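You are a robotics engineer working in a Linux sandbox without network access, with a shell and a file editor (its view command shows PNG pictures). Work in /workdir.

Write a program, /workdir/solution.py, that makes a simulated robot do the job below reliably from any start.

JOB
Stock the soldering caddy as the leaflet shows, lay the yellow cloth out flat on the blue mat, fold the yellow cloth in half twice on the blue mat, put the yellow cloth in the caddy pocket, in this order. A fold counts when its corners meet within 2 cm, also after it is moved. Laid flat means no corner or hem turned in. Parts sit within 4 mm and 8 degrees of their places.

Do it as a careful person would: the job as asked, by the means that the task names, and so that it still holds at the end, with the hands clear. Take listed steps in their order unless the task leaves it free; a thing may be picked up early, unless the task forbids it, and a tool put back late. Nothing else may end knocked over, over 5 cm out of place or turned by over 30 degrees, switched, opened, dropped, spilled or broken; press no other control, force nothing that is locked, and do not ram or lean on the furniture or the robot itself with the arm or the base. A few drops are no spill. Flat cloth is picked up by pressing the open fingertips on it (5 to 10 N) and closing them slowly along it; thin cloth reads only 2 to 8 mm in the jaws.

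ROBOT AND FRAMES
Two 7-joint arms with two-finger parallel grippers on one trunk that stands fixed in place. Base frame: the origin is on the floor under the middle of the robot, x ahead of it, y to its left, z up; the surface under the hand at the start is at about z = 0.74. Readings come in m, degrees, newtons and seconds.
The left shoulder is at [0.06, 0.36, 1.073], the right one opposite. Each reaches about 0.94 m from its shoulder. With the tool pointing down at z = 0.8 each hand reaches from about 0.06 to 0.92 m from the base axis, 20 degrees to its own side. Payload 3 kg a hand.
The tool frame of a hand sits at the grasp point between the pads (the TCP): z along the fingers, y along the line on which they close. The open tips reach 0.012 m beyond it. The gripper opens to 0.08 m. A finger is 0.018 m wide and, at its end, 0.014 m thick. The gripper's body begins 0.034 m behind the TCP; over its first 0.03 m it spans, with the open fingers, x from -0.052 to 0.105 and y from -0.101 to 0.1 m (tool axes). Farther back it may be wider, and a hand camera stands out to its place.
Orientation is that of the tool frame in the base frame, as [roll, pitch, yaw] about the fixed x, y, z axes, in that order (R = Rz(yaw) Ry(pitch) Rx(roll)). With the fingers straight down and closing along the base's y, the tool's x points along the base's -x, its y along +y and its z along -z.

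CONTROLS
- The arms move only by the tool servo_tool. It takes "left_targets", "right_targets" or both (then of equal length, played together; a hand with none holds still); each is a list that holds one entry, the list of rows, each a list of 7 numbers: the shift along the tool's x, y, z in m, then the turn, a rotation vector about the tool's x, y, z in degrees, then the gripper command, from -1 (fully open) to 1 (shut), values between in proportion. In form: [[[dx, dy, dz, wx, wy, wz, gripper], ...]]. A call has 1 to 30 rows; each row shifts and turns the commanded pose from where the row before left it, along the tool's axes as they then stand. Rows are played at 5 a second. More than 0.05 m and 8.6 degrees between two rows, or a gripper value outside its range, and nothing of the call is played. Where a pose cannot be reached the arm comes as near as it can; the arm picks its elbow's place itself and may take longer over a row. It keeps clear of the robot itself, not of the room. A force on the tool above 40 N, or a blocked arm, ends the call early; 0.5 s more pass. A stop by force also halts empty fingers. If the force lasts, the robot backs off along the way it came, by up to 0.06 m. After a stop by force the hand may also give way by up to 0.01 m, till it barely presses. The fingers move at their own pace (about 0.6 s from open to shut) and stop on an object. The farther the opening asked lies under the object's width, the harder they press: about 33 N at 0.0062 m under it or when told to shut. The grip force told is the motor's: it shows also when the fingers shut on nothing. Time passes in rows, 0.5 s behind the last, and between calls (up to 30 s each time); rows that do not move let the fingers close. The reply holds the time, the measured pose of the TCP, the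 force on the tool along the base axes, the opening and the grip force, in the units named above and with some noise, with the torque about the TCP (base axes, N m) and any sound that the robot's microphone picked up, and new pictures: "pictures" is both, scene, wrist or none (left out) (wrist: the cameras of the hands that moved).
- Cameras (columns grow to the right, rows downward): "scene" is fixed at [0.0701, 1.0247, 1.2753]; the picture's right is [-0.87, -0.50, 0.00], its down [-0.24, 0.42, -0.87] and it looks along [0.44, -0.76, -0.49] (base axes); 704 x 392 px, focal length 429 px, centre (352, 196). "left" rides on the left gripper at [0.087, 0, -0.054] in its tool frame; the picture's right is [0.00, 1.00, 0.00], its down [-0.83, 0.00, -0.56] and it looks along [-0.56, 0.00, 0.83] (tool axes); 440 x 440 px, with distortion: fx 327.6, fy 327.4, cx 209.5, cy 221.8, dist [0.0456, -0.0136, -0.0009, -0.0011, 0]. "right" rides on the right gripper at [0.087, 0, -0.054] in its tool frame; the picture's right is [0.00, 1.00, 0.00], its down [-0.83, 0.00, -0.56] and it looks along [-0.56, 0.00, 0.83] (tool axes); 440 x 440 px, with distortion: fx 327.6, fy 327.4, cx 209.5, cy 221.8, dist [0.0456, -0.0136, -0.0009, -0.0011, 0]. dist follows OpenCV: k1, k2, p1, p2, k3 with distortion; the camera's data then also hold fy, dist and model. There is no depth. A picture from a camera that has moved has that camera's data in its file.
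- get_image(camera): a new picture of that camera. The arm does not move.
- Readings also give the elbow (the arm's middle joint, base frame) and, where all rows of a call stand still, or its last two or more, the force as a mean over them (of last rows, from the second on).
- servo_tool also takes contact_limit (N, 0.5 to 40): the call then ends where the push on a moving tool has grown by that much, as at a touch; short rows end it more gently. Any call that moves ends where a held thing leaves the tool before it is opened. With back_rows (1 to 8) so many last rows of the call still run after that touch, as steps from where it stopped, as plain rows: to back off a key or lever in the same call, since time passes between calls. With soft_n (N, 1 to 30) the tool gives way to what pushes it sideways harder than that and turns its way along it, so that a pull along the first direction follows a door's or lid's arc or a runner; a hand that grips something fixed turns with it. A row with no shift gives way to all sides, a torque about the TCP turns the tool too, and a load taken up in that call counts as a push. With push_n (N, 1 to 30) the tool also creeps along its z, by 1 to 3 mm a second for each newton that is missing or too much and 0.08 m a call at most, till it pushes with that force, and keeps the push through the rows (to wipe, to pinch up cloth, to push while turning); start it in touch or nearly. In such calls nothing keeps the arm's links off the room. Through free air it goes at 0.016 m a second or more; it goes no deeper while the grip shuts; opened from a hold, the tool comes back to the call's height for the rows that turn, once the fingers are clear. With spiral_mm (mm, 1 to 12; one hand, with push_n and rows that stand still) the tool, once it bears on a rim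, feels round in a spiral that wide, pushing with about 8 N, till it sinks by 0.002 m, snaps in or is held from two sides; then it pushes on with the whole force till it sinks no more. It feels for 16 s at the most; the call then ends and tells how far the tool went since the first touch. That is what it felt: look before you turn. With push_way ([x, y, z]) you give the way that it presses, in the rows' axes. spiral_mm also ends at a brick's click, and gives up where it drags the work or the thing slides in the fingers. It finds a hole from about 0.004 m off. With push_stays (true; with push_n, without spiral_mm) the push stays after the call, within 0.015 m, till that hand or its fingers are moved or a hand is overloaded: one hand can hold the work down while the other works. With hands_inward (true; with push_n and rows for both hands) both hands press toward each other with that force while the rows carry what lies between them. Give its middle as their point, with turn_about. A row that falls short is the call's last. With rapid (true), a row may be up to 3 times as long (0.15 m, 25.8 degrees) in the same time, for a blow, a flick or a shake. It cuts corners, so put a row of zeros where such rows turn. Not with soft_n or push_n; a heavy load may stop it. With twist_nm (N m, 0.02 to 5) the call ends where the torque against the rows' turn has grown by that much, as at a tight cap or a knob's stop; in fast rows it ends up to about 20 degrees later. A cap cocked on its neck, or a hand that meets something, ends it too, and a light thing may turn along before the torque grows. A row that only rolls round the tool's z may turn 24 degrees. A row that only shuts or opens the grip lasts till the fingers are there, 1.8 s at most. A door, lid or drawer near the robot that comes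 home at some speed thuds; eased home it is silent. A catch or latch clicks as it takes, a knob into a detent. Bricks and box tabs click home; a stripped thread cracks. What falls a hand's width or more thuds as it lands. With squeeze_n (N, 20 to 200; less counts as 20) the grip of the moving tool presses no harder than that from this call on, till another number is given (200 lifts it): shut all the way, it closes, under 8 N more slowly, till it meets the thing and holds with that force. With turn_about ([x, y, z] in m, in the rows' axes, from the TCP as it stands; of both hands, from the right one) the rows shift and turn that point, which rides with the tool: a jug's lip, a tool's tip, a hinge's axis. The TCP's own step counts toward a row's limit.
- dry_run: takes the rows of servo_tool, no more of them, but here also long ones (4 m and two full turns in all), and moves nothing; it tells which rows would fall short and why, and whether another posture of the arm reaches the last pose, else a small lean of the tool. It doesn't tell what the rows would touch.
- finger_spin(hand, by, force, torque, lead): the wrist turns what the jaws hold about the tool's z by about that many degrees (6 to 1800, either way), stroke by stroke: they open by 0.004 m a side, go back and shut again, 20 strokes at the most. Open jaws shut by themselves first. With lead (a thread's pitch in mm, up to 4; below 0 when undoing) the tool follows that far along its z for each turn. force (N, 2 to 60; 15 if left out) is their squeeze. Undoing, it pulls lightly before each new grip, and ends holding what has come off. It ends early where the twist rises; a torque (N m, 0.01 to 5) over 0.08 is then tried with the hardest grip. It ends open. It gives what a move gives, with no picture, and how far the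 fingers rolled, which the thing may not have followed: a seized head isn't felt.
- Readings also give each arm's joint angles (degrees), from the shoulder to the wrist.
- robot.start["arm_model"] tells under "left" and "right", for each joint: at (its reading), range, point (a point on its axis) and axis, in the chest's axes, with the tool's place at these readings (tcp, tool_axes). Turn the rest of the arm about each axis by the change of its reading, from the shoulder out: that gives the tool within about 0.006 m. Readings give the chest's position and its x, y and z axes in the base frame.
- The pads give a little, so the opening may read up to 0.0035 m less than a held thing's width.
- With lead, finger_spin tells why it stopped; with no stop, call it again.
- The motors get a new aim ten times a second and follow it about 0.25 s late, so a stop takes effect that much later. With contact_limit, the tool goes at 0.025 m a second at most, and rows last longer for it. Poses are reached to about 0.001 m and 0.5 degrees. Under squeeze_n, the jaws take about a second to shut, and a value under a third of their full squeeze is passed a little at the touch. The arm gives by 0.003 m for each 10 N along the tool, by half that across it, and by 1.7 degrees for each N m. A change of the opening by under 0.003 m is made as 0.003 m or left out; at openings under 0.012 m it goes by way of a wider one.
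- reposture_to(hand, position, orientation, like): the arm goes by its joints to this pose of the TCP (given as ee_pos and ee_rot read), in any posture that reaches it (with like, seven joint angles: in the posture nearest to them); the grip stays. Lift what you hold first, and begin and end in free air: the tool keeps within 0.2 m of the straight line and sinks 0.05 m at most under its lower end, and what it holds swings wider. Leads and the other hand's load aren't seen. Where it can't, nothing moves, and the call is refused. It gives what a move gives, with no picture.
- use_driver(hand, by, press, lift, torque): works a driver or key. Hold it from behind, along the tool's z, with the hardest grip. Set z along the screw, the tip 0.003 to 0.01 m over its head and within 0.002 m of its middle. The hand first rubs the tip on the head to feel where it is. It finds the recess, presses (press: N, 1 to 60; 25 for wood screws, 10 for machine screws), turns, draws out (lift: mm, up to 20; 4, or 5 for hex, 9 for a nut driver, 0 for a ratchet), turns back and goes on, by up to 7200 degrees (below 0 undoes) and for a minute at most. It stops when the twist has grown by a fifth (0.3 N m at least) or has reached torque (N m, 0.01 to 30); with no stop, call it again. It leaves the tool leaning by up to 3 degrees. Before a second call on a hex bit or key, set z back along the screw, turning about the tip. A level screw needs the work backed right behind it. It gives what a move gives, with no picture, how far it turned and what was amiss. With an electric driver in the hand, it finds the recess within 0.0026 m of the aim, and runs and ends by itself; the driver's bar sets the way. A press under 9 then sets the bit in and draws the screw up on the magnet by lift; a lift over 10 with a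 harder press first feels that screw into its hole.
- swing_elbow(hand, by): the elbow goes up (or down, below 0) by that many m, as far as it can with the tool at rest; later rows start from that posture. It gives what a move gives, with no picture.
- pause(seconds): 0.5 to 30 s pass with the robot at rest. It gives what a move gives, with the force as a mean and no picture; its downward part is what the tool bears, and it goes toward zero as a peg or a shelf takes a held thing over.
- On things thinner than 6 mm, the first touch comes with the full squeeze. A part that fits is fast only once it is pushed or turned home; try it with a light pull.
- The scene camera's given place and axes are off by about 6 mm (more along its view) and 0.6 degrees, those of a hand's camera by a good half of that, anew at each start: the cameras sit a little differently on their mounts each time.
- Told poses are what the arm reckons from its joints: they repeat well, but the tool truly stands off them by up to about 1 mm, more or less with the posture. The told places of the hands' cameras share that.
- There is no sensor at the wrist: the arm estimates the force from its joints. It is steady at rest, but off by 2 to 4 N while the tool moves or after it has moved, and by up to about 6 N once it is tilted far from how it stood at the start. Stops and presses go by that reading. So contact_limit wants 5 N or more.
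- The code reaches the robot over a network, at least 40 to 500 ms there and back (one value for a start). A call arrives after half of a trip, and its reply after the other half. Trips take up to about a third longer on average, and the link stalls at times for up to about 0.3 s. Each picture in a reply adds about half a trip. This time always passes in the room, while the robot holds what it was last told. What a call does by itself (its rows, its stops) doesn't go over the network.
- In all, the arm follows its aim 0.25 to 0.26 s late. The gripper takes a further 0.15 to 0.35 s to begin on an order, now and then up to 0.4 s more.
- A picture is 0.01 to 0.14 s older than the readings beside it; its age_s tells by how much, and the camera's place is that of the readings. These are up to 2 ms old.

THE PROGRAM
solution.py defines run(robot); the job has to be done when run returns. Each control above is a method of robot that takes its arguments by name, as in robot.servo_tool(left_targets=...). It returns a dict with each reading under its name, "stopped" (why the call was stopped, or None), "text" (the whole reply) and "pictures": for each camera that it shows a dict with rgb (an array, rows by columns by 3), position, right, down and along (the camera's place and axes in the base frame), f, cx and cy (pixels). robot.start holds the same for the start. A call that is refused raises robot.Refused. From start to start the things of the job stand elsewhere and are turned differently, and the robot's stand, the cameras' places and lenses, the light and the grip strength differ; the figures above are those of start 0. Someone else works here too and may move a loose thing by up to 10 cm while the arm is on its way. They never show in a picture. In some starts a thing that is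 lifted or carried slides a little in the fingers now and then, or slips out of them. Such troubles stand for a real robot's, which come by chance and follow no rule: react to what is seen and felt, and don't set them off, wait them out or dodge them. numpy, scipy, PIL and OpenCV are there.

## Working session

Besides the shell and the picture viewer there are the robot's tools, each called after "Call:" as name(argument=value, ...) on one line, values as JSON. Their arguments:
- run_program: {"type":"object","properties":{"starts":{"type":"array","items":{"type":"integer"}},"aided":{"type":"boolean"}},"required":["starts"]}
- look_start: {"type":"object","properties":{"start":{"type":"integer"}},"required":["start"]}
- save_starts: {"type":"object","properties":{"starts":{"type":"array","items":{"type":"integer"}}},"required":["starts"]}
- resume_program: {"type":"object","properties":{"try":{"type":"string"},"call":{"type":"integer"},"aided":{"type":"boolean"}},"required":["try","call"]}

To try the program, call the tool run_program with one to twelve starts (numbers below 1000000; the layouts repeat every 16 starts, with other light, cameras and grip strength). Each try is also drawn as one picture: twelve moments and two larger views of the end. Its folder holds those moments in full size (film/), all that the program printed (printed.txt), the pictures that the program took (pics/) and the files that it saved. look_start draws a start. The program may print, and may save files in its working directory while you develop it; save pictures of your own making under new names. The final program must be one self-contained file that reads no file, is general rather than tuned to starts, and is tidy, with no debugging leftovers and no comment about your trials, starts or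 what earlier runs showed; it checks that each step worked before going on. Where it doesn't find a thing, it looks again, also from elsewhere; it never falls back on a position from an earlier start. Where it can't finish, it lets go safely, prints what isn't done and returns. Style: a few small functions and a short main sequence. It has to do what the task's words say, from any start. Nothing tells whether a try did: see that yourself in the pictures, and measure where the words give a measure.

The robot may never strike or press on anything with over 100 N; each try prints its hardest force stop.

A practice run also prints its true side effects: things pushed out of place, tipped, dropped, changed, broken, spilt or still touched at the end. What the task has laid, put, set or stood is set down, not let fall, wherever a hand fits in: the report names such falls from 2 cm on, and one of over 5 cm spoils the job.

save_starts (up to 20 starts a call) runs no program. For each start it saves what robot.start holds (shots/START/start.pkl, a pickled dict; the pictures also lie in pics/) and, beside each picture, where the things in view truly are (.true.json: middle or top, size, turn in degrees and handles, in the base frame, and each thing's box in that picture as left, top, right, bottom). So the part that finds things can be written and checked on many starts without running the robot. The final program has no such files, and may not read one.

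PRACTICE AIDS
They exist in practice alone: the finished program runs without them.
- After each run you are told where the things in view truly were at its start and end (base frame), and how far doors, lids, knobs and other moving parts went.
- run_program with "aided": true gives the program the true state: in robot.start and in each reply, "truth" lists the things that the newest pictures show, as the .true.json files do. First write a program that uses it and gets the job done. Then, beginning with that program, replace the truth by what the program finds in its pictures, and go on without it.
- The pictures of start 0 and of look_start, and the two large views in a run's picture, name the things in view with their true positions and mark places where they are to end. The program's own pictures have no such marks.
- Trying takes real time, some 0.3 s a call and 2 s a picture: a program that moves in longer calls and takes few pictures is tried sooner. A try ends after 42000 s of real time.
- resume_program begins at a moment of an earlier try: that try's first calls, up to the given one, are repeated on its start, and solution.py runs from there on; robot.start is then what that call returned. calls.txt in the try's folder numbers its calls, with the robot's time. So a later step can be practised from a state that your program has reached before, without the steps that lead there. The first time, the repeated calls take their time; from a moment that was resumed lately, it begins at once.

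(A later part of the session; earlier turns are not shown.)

```bash
cd /workdir; cat src/a_core.py src/b_view.py
```

```text
import itertools

import cv2
import numpy as np
from scipy import ndimage
from scipy.optimize import least_squares
from scipy.spatial import ConvexHull
from scipy.spatial.transform import Rotation

HANDS = ("left", "right")
SHOULDER = {"left": np.array([0.06, 0.36, 1.073]), "right": np.array([0.06, -0.36, 1.073])}
LENS = np.array([0.087, 0.0, -0.054])
UP = np.array([0.0, 0.0, 1.0])
DOWN = np.diag([-1.0, 1.0, -1.0])
MAT = 0.74


class Unfinished(Exception):
    """The job can't be taken any further."""


# ---------------------------------------------------------------- geometry

def unit(v):
    return np.asarray(v, float) / max(np.linalg.norm(v), 1e-12)


def norm(v):
    return np.linalg.norm(v, axis=-1)


def turn(axis, degrees):
    return Rotation.from_rotvec(unit(axis) * degrees, degrees=True).as_matrix()


def swing(a, b):
    """The least turn that takes one unit vector to another."""
    return turn(np.cross(a, b), np.degrees(np.arctan2(norm(np.cross(a, b)), a @ b)))


def heading(v):
    return np.degrees(np.arctan2(v[1], v[0]))


def toward(degrees):
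    return np.array([np.cos(np.radians(degrees)), np.sin(np.radians(degrees))])


def across(v):
    """The level vector a quarter turn to the left of v."""
    return np.array([-v[1], v[0]])


def nearest(angle, to, period=360):
    return to + (angle - to + period / 2) % period - period / 2


def above(xy, height):
    return np.array([xy[0], xy[1], MAT + height])


def compose(a, b):
    """A pose given in the axes of another; a pose is a place and axes."""
    return a[0] + a[1] @ b[0], a[1] @ b[1]


def inverse(pose):
    return -pose[0] @ pose[1], pose[1].T


def shifted(pose, x):
    return pose[0] + x[:3], Rotation.from_rotvec(x[3:]).as_matrix() @ pose[1]


def placed(points, pose):
    return pose[0] + points @ pose[1].T


def raised(pose, by):
    return pose[0] + UP * by, pose[1]


def angle_between(R, S):
    return np.degrees(Rotation.from_matrix(S.T @ R).magnitude())


def tool(yaw=0.0, pitch=0.0):
    """Fingers down and turned by yaw; a pitch above 0 swings the tips to the camera's side."""
    return turn(UP, yaw) @ turn([0, 1, 0], pitch) @ DOWN


def leaned(R, way, degrees):
    """R with the fingertips swung toward a level direction."""
    return turn([way[1], -way[0], 0], degrees) @ R


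def easy_yaw(hand, p):
    """The yaw at which the last wrist joint is in the middle of its range."""
    return heading(p[:2] - SHOULDER[hand][:2]) + (-45 if hand == "left" else 45)


def reach_left(hand, p, R=DOWN):
    """How far inside the arm's reach a pose lies (below 0: outside)."""
    wrist = p - 0.21 * R[:, 2] - SHOULDER[hand]
    return min(0.718 - np.hypot(norm(wrist[:2]) - 0.088, wrist[2]), norm(wrist[:2]) - 0.315)


def in_reach(hand, p, R):
    """The pose, leaned as little as the arm needs to get there."""
    out = unit(p[:2] - SHOULDER[hand][:2])
    tries = (leaned(R, out, lean) for lean in sorted(range(-40, 42, 2), key=abs))
    return p, next((S for S in tries if reach_left(hand, p, S) > 0.004), R)


def tip_depth(R, opening):
    """How far the fingertips reach below the TCP."""
    return abs(R[2]) @ [0.009, opening / 2 + 0.014, 0.012]


def box(low, high):
    return np.array(list(itertools.product(*zip(low, high))), float)


def circle(radius, z):
    return np.c_[toward(np.arange(0, 360, 10)).T * radius, np.full(36, z)]


def fingers(opening):
    """The corners of both fingers in the tool's axes."""
    side = [(0, 0.012), (0.014, 0.012), (0.027, -0.016), (0.027, -0.034), (0, -0.034)]
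    return np.array([[(x, s * (opening / 2 + y), z) for y, z in side for x in (-0.01, 0.01)] for s in (1, -1)])


PALM = [box((-0.023, -0.102, -0.045), (0.023, 0.102, -0.034)), box((-0.03, -0.102, -0.11), (0.03, 0.102, -0.045)),
        box((-0.052, -0.017, -0.088), (0, 0.017, -0.046)), box((0, -0.016, -0.085), (0.116, 0.016, -0.048)),
        np.r_[circle(0.05, -0.27)[::3], circle(0.05, -0.1)[::3]]]


def forearm(hand, p, R):
    """Where the elbow and the wrist are when the elbow is up."""
    shoulder, z = SHOULDER[hand], R[:, 2]
    top = p - 0.21 * z
    wrist = top - 0.088 * unit(top - shoulder - (top - shoulder) @ z * z)
    way, far = unit(wrist - shoulder), norm(wrist - shoulder)
    part = (far ** 2 + 0.327 ** 2 - 0.393 ** 2) / (2 * far)
    return shoulder + part * way + np.sqrt(max(0.327 ** 2 - part ** 2, 0)) * unit(UP - way[2] * way), wrist


def wrist_bend(hand, p, R):
    """The angle between forearm and tool; the wrist flails where it is small."""
    elbow, wrist = forearm(hand, p, R)
    return np.degrees(np.arccos(unit(wrist - elbow) @ R[:, 2]))


def arm_balls(hand, p, R):
    """Balls (middles, radii) that cover the forearm and the hand."""
    body = np.array([[0, 0, -0.21], [0, 0, -0.15], [0, 0.07, -0.07], [0, -0.07, -0.07], [-0.02, 0, -0.07], [0.095, 0, -0.067]])
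    return np.r_[np.linspace(*forearm(hand, p, R), 7), placed(body, (p, R))], np.array([0.06] * 8 + [0.05, 0.032, 0.032, 0.032, 0.022])


def arms_apart(left, right):
    """The clearance between the arms at two poses."""
    (a, r), (b, s) = arm_balls("left", *left), arm_balls("right", *right)
    return (norm(a[:, None] - b) - r[:, None] - s).min()


# ---------------------------------------------------------------- moving

def split(hand, p, R):
    """A pose as place, lean and yaw, in which straight paths stay clear of the wrist's limits."""
    axis = np.cross(-UP, R[:, 2])
    lean = unit(axis) * np.degrees(np.arctan2(norm(axis), -R[2, 2]))
    flat = Rotation.from_rotvec(-lean, degrees=True).as_matrix() @ R @ DOWN
    return np.r_[p, lean[:2], nearest(heading(flat[:, 0]), easy_yaw(hand, p))]


def join(a):
    return a[:3], Rotation.from_rotvec([a[3], a[4], 0], degrees=True).as_matrix() @ tool(a[5])


class Rig:
    """The robot, moved by poses in the base frame."""

    def __init__(self, robot):
        self.robot, self.now = robot, robot.start
        self.opening = {hand: min(self.width(hand), 0.08) for hand in HANDS}
        self.mount = {hand: np.zeros(6) for hand in HANDS}
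        self.keep_off = lambda p, R: p

    def pose(self, hand):
        angles = self.now[hand + "_ee_rot"]
        return np.array(self.now[hand + "_ee_pos"]), Rotation.from_euler("xyz", angles, degrees=True).as_matrix()

    def width(self, hand):
        return self.now[hand + "_grip_width"]

    def view(self, hand):
        reply = self.robot.get_image(camera=hand)
        note_truth(reply)  #DEV
        p, R = self.pose(hand)
        return View(reply["pictures"][hand], self.mount[hand], p + fingers(self.width(hand)) @ R.T)

    def rows(self, hand, track):
        (p, R), rows = self.pose(hand), []
        for q, S, opening in track:
            spin = Rotation.from_matrix(R.T @ S).as_rotvec(degrees=True)
            rows.append([float(v) for v in (*R.T @ (q - p), *spin, np.clip(1 - opening / 0.04, -1, 1))])
            p, R = q, S
        return [rows]

    def rows_done(self, tracks):
        """How far a call for both hands got; it ends at a row that falls short."""
        off = sum(np.array([norm(p - self.pose(h)[0]) + angle_between(R, self.pose(h)[1]) / 1000 for p, R, _ in track[:30]])
                  for h, track in tracks.items())
        if off[-1] > 0.012: log("  ENDED", self.now["t"], len(off) - np.argmin(off[::-1]), len(off), off.min())  #DEV
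        return len(off) - (np.argmin(off[::-1]) if off[-1] > 0.012 else 0)

    def play(self, tracks, **options):
        """Plays one (place, axes, opening) per row and hand; tells why it was stopped, if it was."""
        for call in range(10):
            if not all(self.is_at(h, *track[0][:2], 0.0499, 8.5) for h, track in tracks.items()):
                bridge = self.steps({h: track[:1] for h, track in tracks.items()}, 0.2)
                tracks = {h: [*bridge[h], *track[1:]] for h, track in tracks.items()}
                log("  LAG", self.now["t"], len(bridge[next(iter(bridge))]))  #DEV
            self.now = self.robot.servo_tool(**{h + "_targets": self.rows(h, track[:30]) for h, track in tracks.items()}, **options)
            done = self.rows_done(tracks) if len(tracks) > 1 and not self.now["stopped"] and "push_n" not in options else 30
            self.opening.update({h: track[:done][-1][2] for h, track in tracks.items()})
            tracks = {h: track[done:] for h, track in tracks.items()}
            note_truth(self.now)  #DEV
            if self.now["stopped"]: log("  STOP", self.now["t"], self.now["stopped"][:150])  #DEV
            if self.now["stopped"] or not any(tracks.values()):
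                break
        return self.now["stopped"]

    def steps(self, ways, speed):
        """Rows through each hand's goals (place, axes or None[, opening]), the hands keeping step."""
        at = {h: np.r_[split(h, *self.pose(h)), self.opening[h]] for h in ways}
        tracks = {h: [] for h in ways}
        for goals in zip(*ways.values()):
            to = {h: np.r_[np.r_[g[0], at[h][3:6]] if g[1] is None else split(h, *g[:2]), g[2] if g[2:] else at[h][6]]
                  for h, g in zip(ways, goals)}
            steps = max(max(norm((to[h] - at[h])[:3]) * 5 / speed, norm((to[h] - at[h])[3:6]) / 7 - 0.01, 1) for h in ways)
            for s, h in itertools.product(np.linspace(0, 1, int(np.ceil(steps)) + 1)[1:], ways):
                a = at[h] + s * (to[h] - at[h])
                tracks[h].append((*join(a), a[6]))
            at = to
        return tracks

    def tracks(self, ways, speed):
        """The steps through the goals, bent round what is in the way."""
        return self.steps({h: [(self.keep_off(p, R), R, opening) for p, R, opening in track]
                           for h, track in self.steps(ways, speed).items()}, 0.245)

    def move(self, ways, speed=0.2, **options):
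        return self.play(self.tracks(ways, speed), **options)

    def is_at(self, hand, p, R, gap=0.003, degrees=1.5):
        q, S = self.pose(hand)
        return norm(q - p) < gap and angle_between(R, S) < degrees

    def go(self, ways, speed=0.24):
        """Moves through free air and makes up for what fell short; tells whether the hands got there."""
        ends = {h: [track[-1]] for h, track in self.tracks(ways, speed).items()}
        for attempt in range(3):
            if self.move(ends if attempt else ways, speed):
                return False
            if all(self.is_at(h, *ends[h][0][:2]) for h in ends):
                return True
            log("  SHORT", self.now["t"], {h: np.round(split(h, *self.pose(h)) - split(h, *ends[h][0][:2]), 3).tolist() for h in ends})  #DEV
        return False

    def can_reach(self, ways):
        """Whether the arms get through the goals, each other and their own limits counted."""
        tracks = {h: track[(len(track) - 1) % 4::4] for h, track in self.tracks(ways, 0.24).items()}
        try:
            text = self.robot.dry_run(**{h + "_targets": self.rows(h, track[-30:]) for h, track in tracks.items()})["text"]
        except self.robot.Refused as why:
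            log("  REFUSED", why)  #DEV
            return False
        if "every row is in reach" not in text: log("  dry", text[:400].replace("\n", " "))  #DEV
        return "every row is in reach" in text

    def unwind(self, hand, goal=None):
        """Brings an elbow that has swung aside back up, or a stuck arm to its goal; the hand must be in free air."""
        angles, (p, R) = self.now[hand + "_joint angles"], goal or self.pose(hand)
        if abs(angles[2]) < 25 and (abs(angles[4]) < 25 or R[2, 2] > -0.95) and self.is_at(hand, p, R, 0.02, 8):
            return
        side, out = 1 if hand == "right" else -1, heading(p[:2] - SHOULDER[hand][:2])
        like = [side * out, 0, 0, 120, 0, 60, side * (out - split(hand, p, R)[5])]
        try:
            self.now = self.robot.reposture_to(hand=hand, position=p.tolist(), like=[float(a) for a in like],
                                               orientation=Rotation.from_matrix(R).as_euler("xyz", degrees=True).tolist())
            log("  unwind", hand, angles, self.now[hand + "_joint angles"])  #DEV
        except self.robot.Refused as why:
            log("  unwind refused", why)  #DEV
            pass

    def travel(self, hand, p, R):
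        """Takes the empty hand to a pose high over the bench, keeping it off its shoulder."""
        here, out = self.pose(hand)[0], self.pose(hand)[0] - SHOULDER[hand]
        clear = here + np.r_[unit(out[:2]) * max(0.42 - norm(out[:2]), 0), max(MAT + 0.16 - here[2], 0)]
        self.go({hand: [(clear, None)] * bool(norm(clear - here) > 0.01) + [(p, R, 0.08)]})
        self.unwind(hand, (p, R))

    def lift(self, hands, height):
        """Takes the hands straight up to at least this height over the mat."""
        self.move({h: [(np.maximum(self.pose(h)[0], [-9, -9, MAT + height]), None)] for h in hands})


# ---------------------------------------------------------------- seeing

class View:
    """A hand camera's picture; mount corrects the camera's told place (shift and turn, in its own axes)."""

    def __init__(self, shot, mount, fingers=()):
        self.shot, self.fingers = shot, fingers
        self.rgb = cv2.GaussianBlur(shot["rgb"].astype(np.float32), (0, 0), 0.6)
        self.K = np.array([[shot["f"], 0, shot["cx"]], [0, shot.get("fy", shot["f"]), shot["cy"]], [0, 0, 1]])
        self.dist = np.array(shot.get("dist", np.zeros(5)), float)
        self.aim(mount)

    def aim(self, mount):
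        told = np.c_[self.shot["right"], self.shot["down"], self.shot["along"]]
        self.R = (Rotation.from_matrix(told) * Rotation.from_rotvec(mount[3:])).as_matrix()
        self.at = self.shot["position"] + told @ mount[:3]

    def pixels(self, points):
        c = (points - self.at) @ self.R
        x, y = (np.clip(c[..., i] / np.maximum(c[..., 2], 1e-6), -1.5, 1.5) for i in (0, 1))
        k1, k2, p1, p2, _ = self.dist
        r2 = x * x + y * y
        gain = 1 + r2 * (k1 + k2 * r2)
        u = x * gain + 2 * p1 * x * y + p2 * (r2 + 2 * x * x)
        v = y * gain + p1 * (r2 + 2 * y * y) + 2 * p2 * x * y
        return np.stack([u * self.K[0, 0] + self.K[0, 2], v * self.K[1, 1] + self.K[1, 2]], -1)

    def on_level(self, pixels, z):
        flat = cv2.undistortPoints(np.array(pixels, float).reshape(-1, 1, 2), self.K, self.dist)[:, 0]
        rays = np.c_[flat, np.ones(len(flat))] @ self.R.T
        return self.at + rays * ((z - self.at[2]) / rays[:, 2:])

    def scale(self, point):
        """Pixels a metre at a point."""
        return self.K[0, 0] / max((point - self.at) @ self.R[:, 2], 0.05)

    def covered_by(self, solids, wider=0):
        """The pixels behind convex solids, each given by its corners."""
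        mask = np.zeros(self.rgb.shape[:2], np.uint8)
        for corners in solids:
            cv2.fillConvexPoly(mask, cv2.convexHull(np.int32(self.pixels(corners) * 16)), 1, shift=4)
        return cv2.dilate(mask, np.ones((2 * wider + 1,) * 2)) > 0


def camera_at(place, yaw=0.0, pitch=34.0):
    """The tool pose that puts the hand's camera at a place; at the usual pitch it looks straight down."""
    R = tool(yaw, pitch)
    return place - R @ LENS, R


def sample(image, pixels, outside=0.0):
    """An image's values at an array of pixels."""
    image, places = np.float32(image), np.float32(pixels).reshape(-1, pixels.shape[-2], 2)
    values = cv2.remap(image, places, None, cv2.INTER_LINEAR, borderValue=(outside,) * 3)
    return values.reshape(pixels.shape[:-1] + image.shape[2:])


def blurred(mask, sigma):
    return cv2.GaussianBlur(np.float32(mask), (0, 0), sigma)


def yellow(view):
    r, g, b = view.rgb.transpose(2, 0, 1)
    return (np.minimum(r, g) - b > 0.35 * r + 4) & (g > 0.62 * r) & (r > 0.9 * g)


def blue(view):
    r, g, b = view.rgb.transpose(2, 0, 1)
    return (b > 1.15 * r + 3) & (g > r)


def outline(view, solids):
    """Points round the silhouette of convex solids, with their outward normals in the picture."""
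    points, normals = [], []
    for corners in solids:
        pixels = view.pixels(corners)
        hull = cv2.convexHull(np.float32(pixels), returnPoints=False)[:, 0]
        hull = np.r_[hull, hull[0]]
        sides = np.diff(pixels[hull], axis=0)
        along = np.r_[0, np.cumsum(norm(sides))]
        steps = np.linspace(0, along[-1], int(min(along[-1] / 3, 90)) + 3)[1:-1]
        points.append(np.stack([np.interp(steps, along, c) for c in corners[hull].T], 1))
        sides = sides[np.searchsorted(along, steps) - 1]
        normals.append(sides[:, ::-1] * [1, -1] / norm(sides)[:, None])
    points, normals = np.vstack(points), np.vstack(normals)
    outer = sample(view.covered_by(solids), view.pixels(points) + 2 * normals) < 0.5
    return points[outer], normals[outer]


def edges(view, inside, solids, reach):
    """Where the picture has the solids' outline: its points, their true pixels, the normals and weights."""
    points, normals = outline(view, solids)
    if len(points):
        seen = ~np.isnan(sample(inside, view.pixels(points), np.nan))
        points, normals = points[seen], normals[seen]
    if not len(points):
        return points, normals, normals, np.zeros(0)
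    steps, start = np.arange(-reach - 2, reach + 2.1, 0.5), view.pixels(points)
    lines = start[:, None] + normals[:, None] * steps[:, None]
    rgb, inside, steps = sample(view.rgb, lines), sample(inside, lines, np.nan), steps[4:-4]
    gate = np.nan_to_num(np.clip(inside[:, :-8] - inside[:, 8:], 0, 1))
    sharp = norm(rgb[:, 5:-3] - rgb[:, 3:-5]) * gate
    best = steps[np.argmax(sharp * np.exp(-(steps / reach) ** 2 / 2), 1)]
    peak = (sharp * (abs(steps - best[:, None]) < 1.6)) ** 3 + 1e-9
    shifts = peak @ steps / peak.sum(1)
    return points, start + normals * shifts[:, None], normals, np.clip(peak.max(1) ** (1 / 3) / 15 - 0.15, 0, 1)


def misfit(view, points, pixels, normals, weights):
    return ((view.pixels(points) - pixels) * normals).sum(1) * weights


def best_fit(misfits, x, reach):
    """The numbers (in units of how far they may be off) that leave the least misfit, stray edges aside."""
    soft = max(reach / 5, 0.4)
    return least_squares(lambda x: np.r_[np.arcsinh(np.concatenate(misfits(x)) / soft) * soft, x], x, max_nfev=8, diff_step=None).x
```

```bash
cd /workdir; cat src/c_parts.py src/d_find.py src/d_bench.py
```

```text
# ---------------------------------------------------------------- the parts and the caddy

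BOARD, HOLE_FLOOR, CADDY_TOP = 0.75, 0.754, 0.772


class Part:
    """A part with its hole and colours. Its own axes have z toward its top and a box's wide side along x.

    A round part is given by (height, radius) pairs from its foot up, a box by its size, a lid by its height, all in mm.
    """

    def __init__(self, name, hole, colours, profile=None, size=None, lid=0):
        self.name, self.hole, self.colours, self.is_box = name, np.array(hole) / 1000, colours, profile is None
        self.size = np.array(size or [2 * profile[0][1]] * 2 + [profile[-1][0]]) / 1000
        self.pose, self.seated, self.sure, self.views, self.missed_at = None, False, 0, [], np.zeros(3)
        self.lid, half = lid / 1000, self.size / 2
        if self.is_box:
            self.solids, self.shoulder = [box(-half, half)], half[2]
        else:
            rims = [circle(r / 1000, z / 1000 - half[2]) for z, r in profile]
            self.solids, self.shoulder = [np.r_[a, b] for a, b in zip(rims, rims[1:]) if b[0, 2] > a[0, 2]], rims[1][0, 2]

    def at(self, pose=None):
        p, R = pose or self.pose
        return [p + corners @ R.T for corners in self.solids]

    def depth(self, R):
        """How far the part reaches below its middle."""
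        return -(np.vstack(self.solids) @ R[2]).min()

    def tilt(self):
        return np.degrees(np.arccos(np.clip(self.pose[1][2, 2], -1, 1)))


def leaflet_parts():
    """The parts in the order of the leaflet's steps; colours are multiples of the board's grey."""
    return [
        Part("swab box", (78, -31), [(1.64, 1.09, 1.2), (0.61, 0.31, 0.4)], size=(42, 24, 76)),
        Part("cleaner bottle", (78, 31), [(2.44, 2.26, 2.1), (1.39, 1.31, 1.0)], [(0, 20), (74.5, 20), (79, 11), (92, 11)]),
        Part("flux bottle", (26, -31), [(1.25, 0.66, 0.07), (1.27, 0.86, 0.46)], [(0, 14), (54, 14), (58, 8), (66, 8), (66, 4), (81, 1)]),
        Part("solder tube", (26, 31), [(0.1, 0.42, 0.95), (0.41, 0.65, 1.22)], [(0, 10), (78, 10)], lid=8),
        Part("braid box", (-22, -31), [(0.25, 0.18, 0.23), (0.05, 0.02, 0.03)], size=(48, 18, 52)),
        Part("mask bottle", (-22, 31), [(0.49, 0.17, 0.74), (0.88, 0.58, 1.09)], [(0, 12), (48, 12), (52, 7), (60, 7), (60, 3.5), (72, 1)]),
        Part("tinner pot", (-74, 31), [(1.1, 0.2, 0.1), (1.73, 0.71, 0.66)], [(0, 22.5), (35, 22.5)], lid=8),
        Part("paste jar", (-74, -31), [(0.15, 0.84, 0.34), (0.58, 0.9, 0.6)], [(0, 17), (44, 17)], lid=10),
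    ]


BACKGROUNDS = [(0.63, 0.79, 0.8), (0.52, 0.66, 0.64), (0.5, 0.83, 0.94), (0.23, 0.49, 0.62), (0.08, 0.19, 0.26), (0.65, 0.71, 0.42), (1.7, 1.36, 0.2)]


def hole_rim(part, wider):
    """The outline of a part's hole, or of the ring round it, in the caddy's axes."""
    x, y = part.size[1::-1] / 2 + 0.001 + wider
    return np.r_[part.hole, 0] + (box((-x, -y, 0), (x, y, 0))[::2] if part.is_box else circle(x, 0))


def dark_rims(parts):
    """The outlines of the dark patches on the caddy's top; the first two rings are too pale to count."""
    return [hole_rim(part, 0.003 * (i > 1)) for i, part in enumerate(parts)]


def find_caddy(view, parts):
    """The caddy's pose, roughly, from the pattern of its holes; None if it isn't in the picture."""
    step, best = 0.003, (0.45, None)
    centre = view.on_level([view.K[:2, 2]], CADDY_TOP)[0]
    grid = centre + np.mgrid[-0.3:0.3:step, -0.3:0.3:step, 0:1][..., 0].transpose(1, 2, 0)
    top = sample(view.rgb.min(2), view.pixels(grid))
    for yaw in range(-180, 180, 5):
        R, pattern = turn(UP, yaw), np.full((85, 85), 0.5, np.float32)
        for rim, shade in zip([box((-0.106, -0.065, 0), (0.106, 0.065, 0))] + dark_rims(parts), [1.0] + [0.0] * 8):
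            cv2.fillConvexPoly(pattern, cv2.convexHull(np.int32(((rim @ R.T)[:, 1::-1] / step + 42) * 16)), shade, shift=4)
        _, score, _, (column, row) = cv2.minMaxLoc(cv2.matchTemplate(top, pattern, cv2.TM_CCOEFF_NORMED))
        if score > best[0]:
            best = score, (grid[row + 42, column + 42], R)
    log("  caddy", best[0])  #DEV
    return best[1]


def fit_caddy(views, parts, caddy, mount, freedom, reaches):
    """The caddy's pose and the camera's mount that bring the rings of the empty holes into line with the pictures."""
    rims = [rim for rim, part in zip(dark_rims(parts), parts) if not part.seated]
    solids = [solid for part in parts if part.pose for solid in part.at()]
    darks = [np.where(v.covered_by([*v.fingers, *solids], 4), np.nan, -v.rgb.min(2) / 100) for v in views]
    x = np.zeros(12)

    def misfits(x):
        p, R = shifted(caddy, (x * freedom)[:6])
        for view in views:
            view.aim(mount + (x * freedom)[6:])
        return [misfit(v, p + (points - now[0]) @ now[1] @ R.T, *rest) * v.scale(p) / 2000 for v, (points, *rest) in zip(views, marks)]

    for reach in reaches:
        now = shifted(caddy, (x * freedom)[:6])
        marks = [edges(v, dark, [now[0] + rim @ now[1].T for rim in rims], reach) for v, dark in zip(views, darks)]
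        x = best_fit(misfits, x, reach)
        misfits(x)
    fit_caddy.last = marks, misfits(x)  #DEV
    return shifted(caddy, (x * freedom)[:6]), mount + (x * freedom)[6:]
# ---------------------------------------------------------------- finding the parts

def tints(rgb):
    r, g, b = np.moveaxis(np.float32(rgb), -1, 0)
    total = r + g + b + 0.6
    return np.stack([(r - b) / total, 0.6 * (2 * g - r - b) / total, 0.13 * np.log(total)], -1)


def classify(view, parts, grey):
    """Notes for each pixel the name of the part whose colour it has."""
    names, colours = zip(*[(part.name, c) for part in parts for c in part.colours], *[("", c) for c in BACKGROUNDS])
    known = tints(colours)
    nearest_colour = np.argmax(tints(view.rgb / grey) @ known.T - (known ** 2).sum(1) / 2, -1)
    nearest_colour[np.median(view.rgb, 2) > 243] = names.index("cleaner bottle")
    view.masks = {name: np.isin(nearest_colour, [i for i, n in enumerate(names) if n == name]) for name in set(names)}
    return view


def likeness(view, part, others):
    """1 where the picture has the part's colour, 0 where it has not, and nan where something may hide the part."""
    nearer = [o for o in others if o.pose and o is not part and (not part.pose or norm(o.pose[0] - view.at) < norm(part.pose[0] - view.at))]
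    gap = np.ones((int(0.021 * view.scale(part.pose[0] if part.pose else above(view.at, 0))) | 1,) * 2)
    own = cv2.morphologyEx(np.uint8(view.masks[part.name]), cv2.MORPH_CLOSE, gap) > 0
    hidden = view.covered_by(view.fingers, 2) | view.covered_by([s for o in nearer for s in o.at()], 1) & ~own
    return np.where(hidden, np.nan, blurred(own, 0.7))


def likely_places(views, likes, part, around):
    """The few places where the pictures agree on a patch of the part's colour and size."""
    grid = np.mgrid[-0.2:0.3:0.006, -0.3:0.48:0.006, 0.755:0.81:0.017].transpose(1, 2, 3, 0) + [*around[:2], 0]
    votes = 0
    for view, like in zip(views, likes):
        sigma, like = 0.25 * part.size.mean() * view.scale(around), np.nan_to_num(like)
        votes = votes + np.sqrt(sample(np.maximum(blurred(like, sigma) - 0.8 * blurred(like, 2.5 * sigma), 0), view.pixels(grid)))
    votes = votes.max(2)
    peaks = (votes * (votes == ndimage.maximum_filter(votes, 15))).ravel()
    return [grid[:, :, 0].reshape(-1, 3)[i] for i in np.argsort(-peaks)[:4] if peaks[i] > 0.6 * peaks.max()]


def attitudes(part):
    """The ways in which a part can stand or lie."""
    rests = [np.eye(3), turn([1, 0, 0], 90)] + [turn([0, 1, 0], 90)] * part.is_box
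    even = part.is_box or len(part.solids) == 1
    yaws = range(0, 180 if even else 360, 15)
    return [turn(UP, yaw) @ R for i, R in enumerate(rests) for yaw in (yaws if i or part.is_box else [0])]


def match(view, like, solids, middle, shifts):
    """How well the solids, shifted in several ways, fill a patch of their colour and leave none round them."""
    inner = view.covered_by(solids)
    x, y, w, h = cv2.boundingRect(np.uint8(inner))
    if not w:
        return np.zeros(len(shifts))
    inner = np.pad(np.uint8(inner[y:y + h, x:x + w]), 5)
    rim = cv2.dilate(inner, np.ones((11, 11))) - cv2.dilate(inner, np.ones((3, 3)))
    patch = np.pad(like, 45, constant_values=np.nan)[y:y + h + 90, x:x + w + 90]
    scores = cv2.matchTemplate(np.float32(np.nan_to_num(patch - 0.4)), np.float32(inner), cv2.TM_CCORR)
    scores -= 0.6 * cv2.matchTemplate(np.float32(np.nan_to_num(patch)), np.float32(rim), cv2.TM_CCORR)
    return sample(scores, view.pixels(middle + shifts) - view.pixels(middle) + 40) / view.scale(middle) ** 2


def rough_poses(views, likes, part, place):
    """The part's two likeliest poses near a place."""
    shifts, found = np.mgrid[-0.024:0.025:0.003, -0.024:0.025:0.003, 0:0.036:0.005].reshape(3, -1).T, []
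    for R in attitudes(part):
        p = above(place, part.depth(R))
        scores = sum(match(view, like, part.at((p, R)), p, shifts) for view, like in zip(views, likes))
        found.append((scores.max(), (p + shifts[np.argmax(scores)], R)))
    return [pose for _, pose in sorted(found, key=lambda pair: -pair[0])[:2]]


def refine(views, likes, part, pose, freedom, reaches, axes=np.eye(3)):
    """The pose, changed along and about the axes as far as freedom lets it, that fits the part's outline to the pictures."""
    x = np.zeros(6)

    def moved(x):
        p, R = shifted(pose, ((x * freedom).reshape(2, 3) @ axes.T).ravel())
        return p, R if part.is_box else swing(pose[1][:, 2], R[:, 2]) @ pose[1]

    def misfits(x):
        p, R = moved(x)
        return [misfit(v, p + (points - now[0]) @ now[1] @ R.T, *rest) for v, (points, *rest) in zip(views, marks)]

    for reach in reaches:
        now = moved(x)
        marks = [edges(view, like, part.at(now), reach) for view, like in zip(views, likes)]
        x = best_fit(misfits, x, reach)
    weights = np.concatenate([mark[3] for mark in marks])
    return moved(x), (weights * np.exp(-(np.concatenate(misfits(x)) / (weights + 1e-6)) ** 2)).sum() / max(len(weights), 30 * len(views))


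def at_rest(part, pose):
    """The nearest pose in which the part has a face or its side level on the mat, the board or the caddy."""
    p, R = pose
    axis = R[:, np.argmax(abs(R[2]))] if part.is_box else R[:, 2] if abs(R[2, 2]) > 0.7 else unit(UP - R[2, 2] * R[:, 2])
    R = swing(axis * np.sign(axis[2]), UP) @ R
    level = min((MAT, BOARD, CADDY_TOP), key=lambda z: abs(z + part.depth(R) - p[2]))
    return np.r_[p[:2], level + part.depth(R)], R


ANY_WAY = np.array([0.02, 0.02, 0.02, 0.4, 0.4, 0.4])
ON_THE_LEVEL = np.array([0.02, 0.02, 0, 0, 0, 0.4])


def settle(views, likes, part, pose):
    """The best fit near a rough pose: level, unless the pictures clearly show the part tilted."""
    free = refine(views, likes, part, pose, ANY_WAY, (8, 6, 4, 3, 2))
    level = refine(views, likes, part, at_rest(part, pose), ON_THE_LEVEL, (6, 3, 2))
    return max((free[0], free[1] - 0.08), level, refine(views, likes, part, at_rest(part, free[0]), ON_THE_LEVEL, (3, 2)), key=lambda fit: fit[1])


def locate(views, part, others, caddy):
    """Finds a part's pose in several pictures, on the caddy only if it is nowhere else."""
    part.pose, part.sure, body = None, 0, placed(box((-0.122, -0.285, -0.022), (0.122, 0.082, 0)), caddy)
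    likes, fits = [likeness(view, part, others) for view in views], [(None, 0.25)]
    for searched in ([np.where(v.covered_by([body]), np.nan, like) for v, like in zip(views, likes)], likes):
        fits += [settle(views, likes, part, pose) for place in likely_places(views, searched, part, caddy[0])
                 for pose in rough_poses(views, searched, part, place)]
        pose, support = max(fits, key=lambda fit: fit[1])
        if support > 0.4:
            break
    locate.fits = fits[1:]  #DEV
    part.pose = pose
    return support  #DEV


def top_mark(view, like, part, pose):
    """How clearly a picture shows a box's label or a lid's seam where this pose has it."""
    eye, (wide, deep, tall) = (view.at - pose[0]) @ pose[1], part.size
    if part.is_box:
        spots = np.array([[(x * wide, np.sign(eye[1]) * deep / 2, z * tall) for x in np.linspace(-0.35, 0.35, 15)] for z in (0.2, 0.27, -0.2, -0.27)])
        shades = sample(view.rgb[..., 1] + 0 * like, view.pixels(placed(spots, pose)), np.nan) + 20
        return np.nan_to_num(np.log(shades[:2].sum(0) / shades[2:].sum(0))).mean() * max(abs(unit(eye)[1]) - 0.2, 0) / 3
    spots = np.array([circle(wide / 2, tall / 2 - part.lid + z) for z in np.arange(-0.0025, 0.0026, 0.0005)])
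    facing = spots[0, :, :2] @ unit(eye[:2]) > wide / 3
    shades = sample(view.rgb.max(2) + 0 * like, view.pixels(placed(spots[:, facing], pose)), np.nan) + 1
    return np.median(np.nan_to_num((shades[:-4] + shades[4:]) / 2 / shades[2:-2] - 1), 1).max()


def find_top(views, likes, part):
    """Turns the pose of a box or can end for end, as its label or lid tells; in doubt it is taken to be upright."""
    turns = (0, 180, 90, 270)[:4 if part.is_box and part.size[2] < 1.2 * part.size[0] else 2]
    if part.is_box or part.lid:
        poses = [(part.pose[0], part.pose[1] @ turn([0, 1, 0], a)) for a in turns]
        marks = np.array([sum(top_mark(*seen, part, pose) for seen in zip(views, likes)) + 0.03 * pose[1][2, 2] for pose in poses])
        if views: log("  top", part.name, marks.round(3), part.sure)  #DEV
        marks[0] += part.sure
        part.pose, part.sure = poses[np.argmax(marks)], np.diff(np.sort(marks))[-1]
# ---------------------------------------------------------------- the bench

CELL = 0.002
LEVELS = MAT + 0.0001 + np.r_[np.arange(0, 0.11, 0.002), np.arange(0.11, 0.28, 0.01)]
FIXTURES = [box((-0.135, -0.285, -0.032), (0.135, 0.215, -0.022)), box((-0.106, -0.271, -0.03), (0.106, 0.065, -0.018)),
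            box((-0.122, -0.285, -0.03), (0.122, -0.27, -0.012)), box((-0.122, 0.06, -0.03), (0.122, 0.082, -0.012)),
            box((-0.106, -0.064, -0.02), (0.106, 0.065, 0)), box((-0.106, -0.271, -0.02), (0.106, -0.264, 0)),
            box((-0.106, -0.271, -0.02), (-0.1, 0, 0)), box((0.1, -0.271, -0.02), (0.106, 0, 0)),
            box((-0.2, -0.82, -0.032), (0.3, -0.775, 0.015))]
SHELF = np.array([0.25, 0.11, 0.285])


class Bench:
    """Where the caddy and the parts are, and where the mat has been seen to be free."""

    def __init__(self, caddy, parts, views):
        self.caddy, self.parts = caddy, parts
        board = placed(np.mgrid[-0.12:0.12:0.005, 0.085:0.205:0.005, -0.022:-0.021].reshape(3, -1).T, caddy)
        self.grey = np.nanmedian(np.vstack([sample(view.rgb, view.pixels(board), np.nan) for view in views]), 0)
        self.grid = np.mgrid[-0.36:0.46:CELL, -0.8:0.66:CELL, 0:1][..., 0].transpose(1, 2, 0) + above(caddy[0], 0)
        self.free = self.grid[..., 0] < caddy[0][0] + np.where(self.grid[..., 1] < caddy[0][1] - 0.66, 0.28, 0.15)
        self.corner, self.pocket = placed(np.array([[-0.185, -0.285, 0], [0, -0.164, 0]]), caddy)[:, :2]

    def note(self, view):
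        self.free |= sample((blue(view) | yellow(view)) & ~view.covered_by(view.fingers, 3), view.pixels(self.grid)) > 0.5
        return classify(view, self.parts, self.grey)

    def cells(self, points):
        return (points[..., :2] - self.grid[0, 0, :2]) / CELL

    def footprint(self, corners):
        mask = np.zeros(self.free.shape, np.uint8)
        return cv2.fillConvexPoly(mask, cv2.convexHull(np.int32(self.cells(corners)[:, ::-1] * 16)), 1, shift=4) > 0

    def solids(self, but=()):
        return [solid for part in self.parts if part.pose and part not in but for solid in part.at()]

    def heights(self, solids):
        """The height of everything on the bench; what is not known behind the board is taken to rise like the leaflet."""
        for solid in solids:
            self.free |= cv2.dilate(np.uint8(self.footprint(solid)), np.ones((7, 7))) > 0
        patches = ndimage.label(self.free)[0]
        heights = MAT + np.clip(2.7 * CELL * (cv2.distanceTransform(np.uint8(patches != patches[0, 0]), cv2.DIST_L2, 5) - 1), 0, 0.265)
        for solid in [placed(corners, self.caddy) for corners in FIXTURES] + solids:
            faces, under = ConvexHull(solid).equations, self.footprint(solid)
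            faces = faces[faces[:, 2] > 0.05]
            heights[under] = np.maximum(heights[under], ((self.grid[under][:, :2] @ faces[:, :2].T + faces[:, 3]) / -faces[:, 2]).min(1))
        return heights

    def under_shelf(self, pose):
        """Whether the hand keeps clear of the wall shelf behind the board."""
        return not (placed(placed(PALM_SKIN, pose), inverse(self.caddy)) > SHELF).all(1).any()

    def seat(self, part, yaw):
        return compose(self.caddy, (np.r_[part.hole, HOLE_FLOOR - CADDY_TOP + part.size[2] / 2], turn(UP, yaw)))


def skin(solids, step):
    """Points all over the faces of convex solids."""
    weights = np.array([(a, b, 40 - a - b) for a in range(41) for b in range(41 - a)]) / 40
    points = np.vstack([weights @ corners[face] for corners in solids for face in ConvexHull(corners).simplices])
    return points[np.unique(np.round(points / step), axis=0, return_index=True)[1]]


PALM_SKIN = skin(PALM, 0.008)
FINGER_SKIN = skin([box((-0.009, 0, -0.008), (0.009, 0.014, 0.012)), box((-0.0105, 0.005, -0.034), (0.0105, 0.027, -0.008))], 0.003)


class Terrain:
    """The room that the bench leaves to a hand that comes straight down."""

    def __init__(self, bench, solids):
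        self.bench, self.heights = bench, bench.heights(solids)
        gaps = [cv2.distanceTransform(np.uint8(self.heights < z), cv2.DIST_L2, 5) * CELL for z in LEVELS]
        self.gaps = np.array([0 * gaps[0]] + gaps, np.float32)

    def cell(self, points):
        return tuple(np.clip(np.int32(self.bench.cells(points) + 0.5), 0, np.array(self.heights.shape) - 1).T)

    def room(self, points):
        """The level distance from each point to anything that is as high."""
        return self.gaps[(np.searchsorted(LEVELS, points[:, 2]), *self.cell(points))] - CELL / 2

    def room_for_hand(self, pose, opening):
        finger = FINGER_SKIN + [0, opening / 2, 0]
        return min(self.room(placed(np.r_[finger, finger * [1, -1, 1]], raised(pose, -0.001))).min(),
                   self.room(placed(PALM_SKIN, raised(pose, -0.003))).min() - 0.005)

    def keep_off(self, p, R):
        """The place, drawn back as far as it takes to keep the gripper's body off the things on the bench."""
        places, palm = p + np.arange(0, 0.3, 0.005)[:, None] * [-1, 0, 0.3], PALM_SKIN @ R.T - 0.003 * UP
        q = next((q for q in places if self.room(q + palm).min() > 0), p)  #DEV
        if norm(q - p) > 0.001 and p[2] < MAT + 0.06: log("  KEPT OFF", p, q - p)  #DEV
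        return next((q for q in places if self.room(q + palm).min() > 0), p)
```

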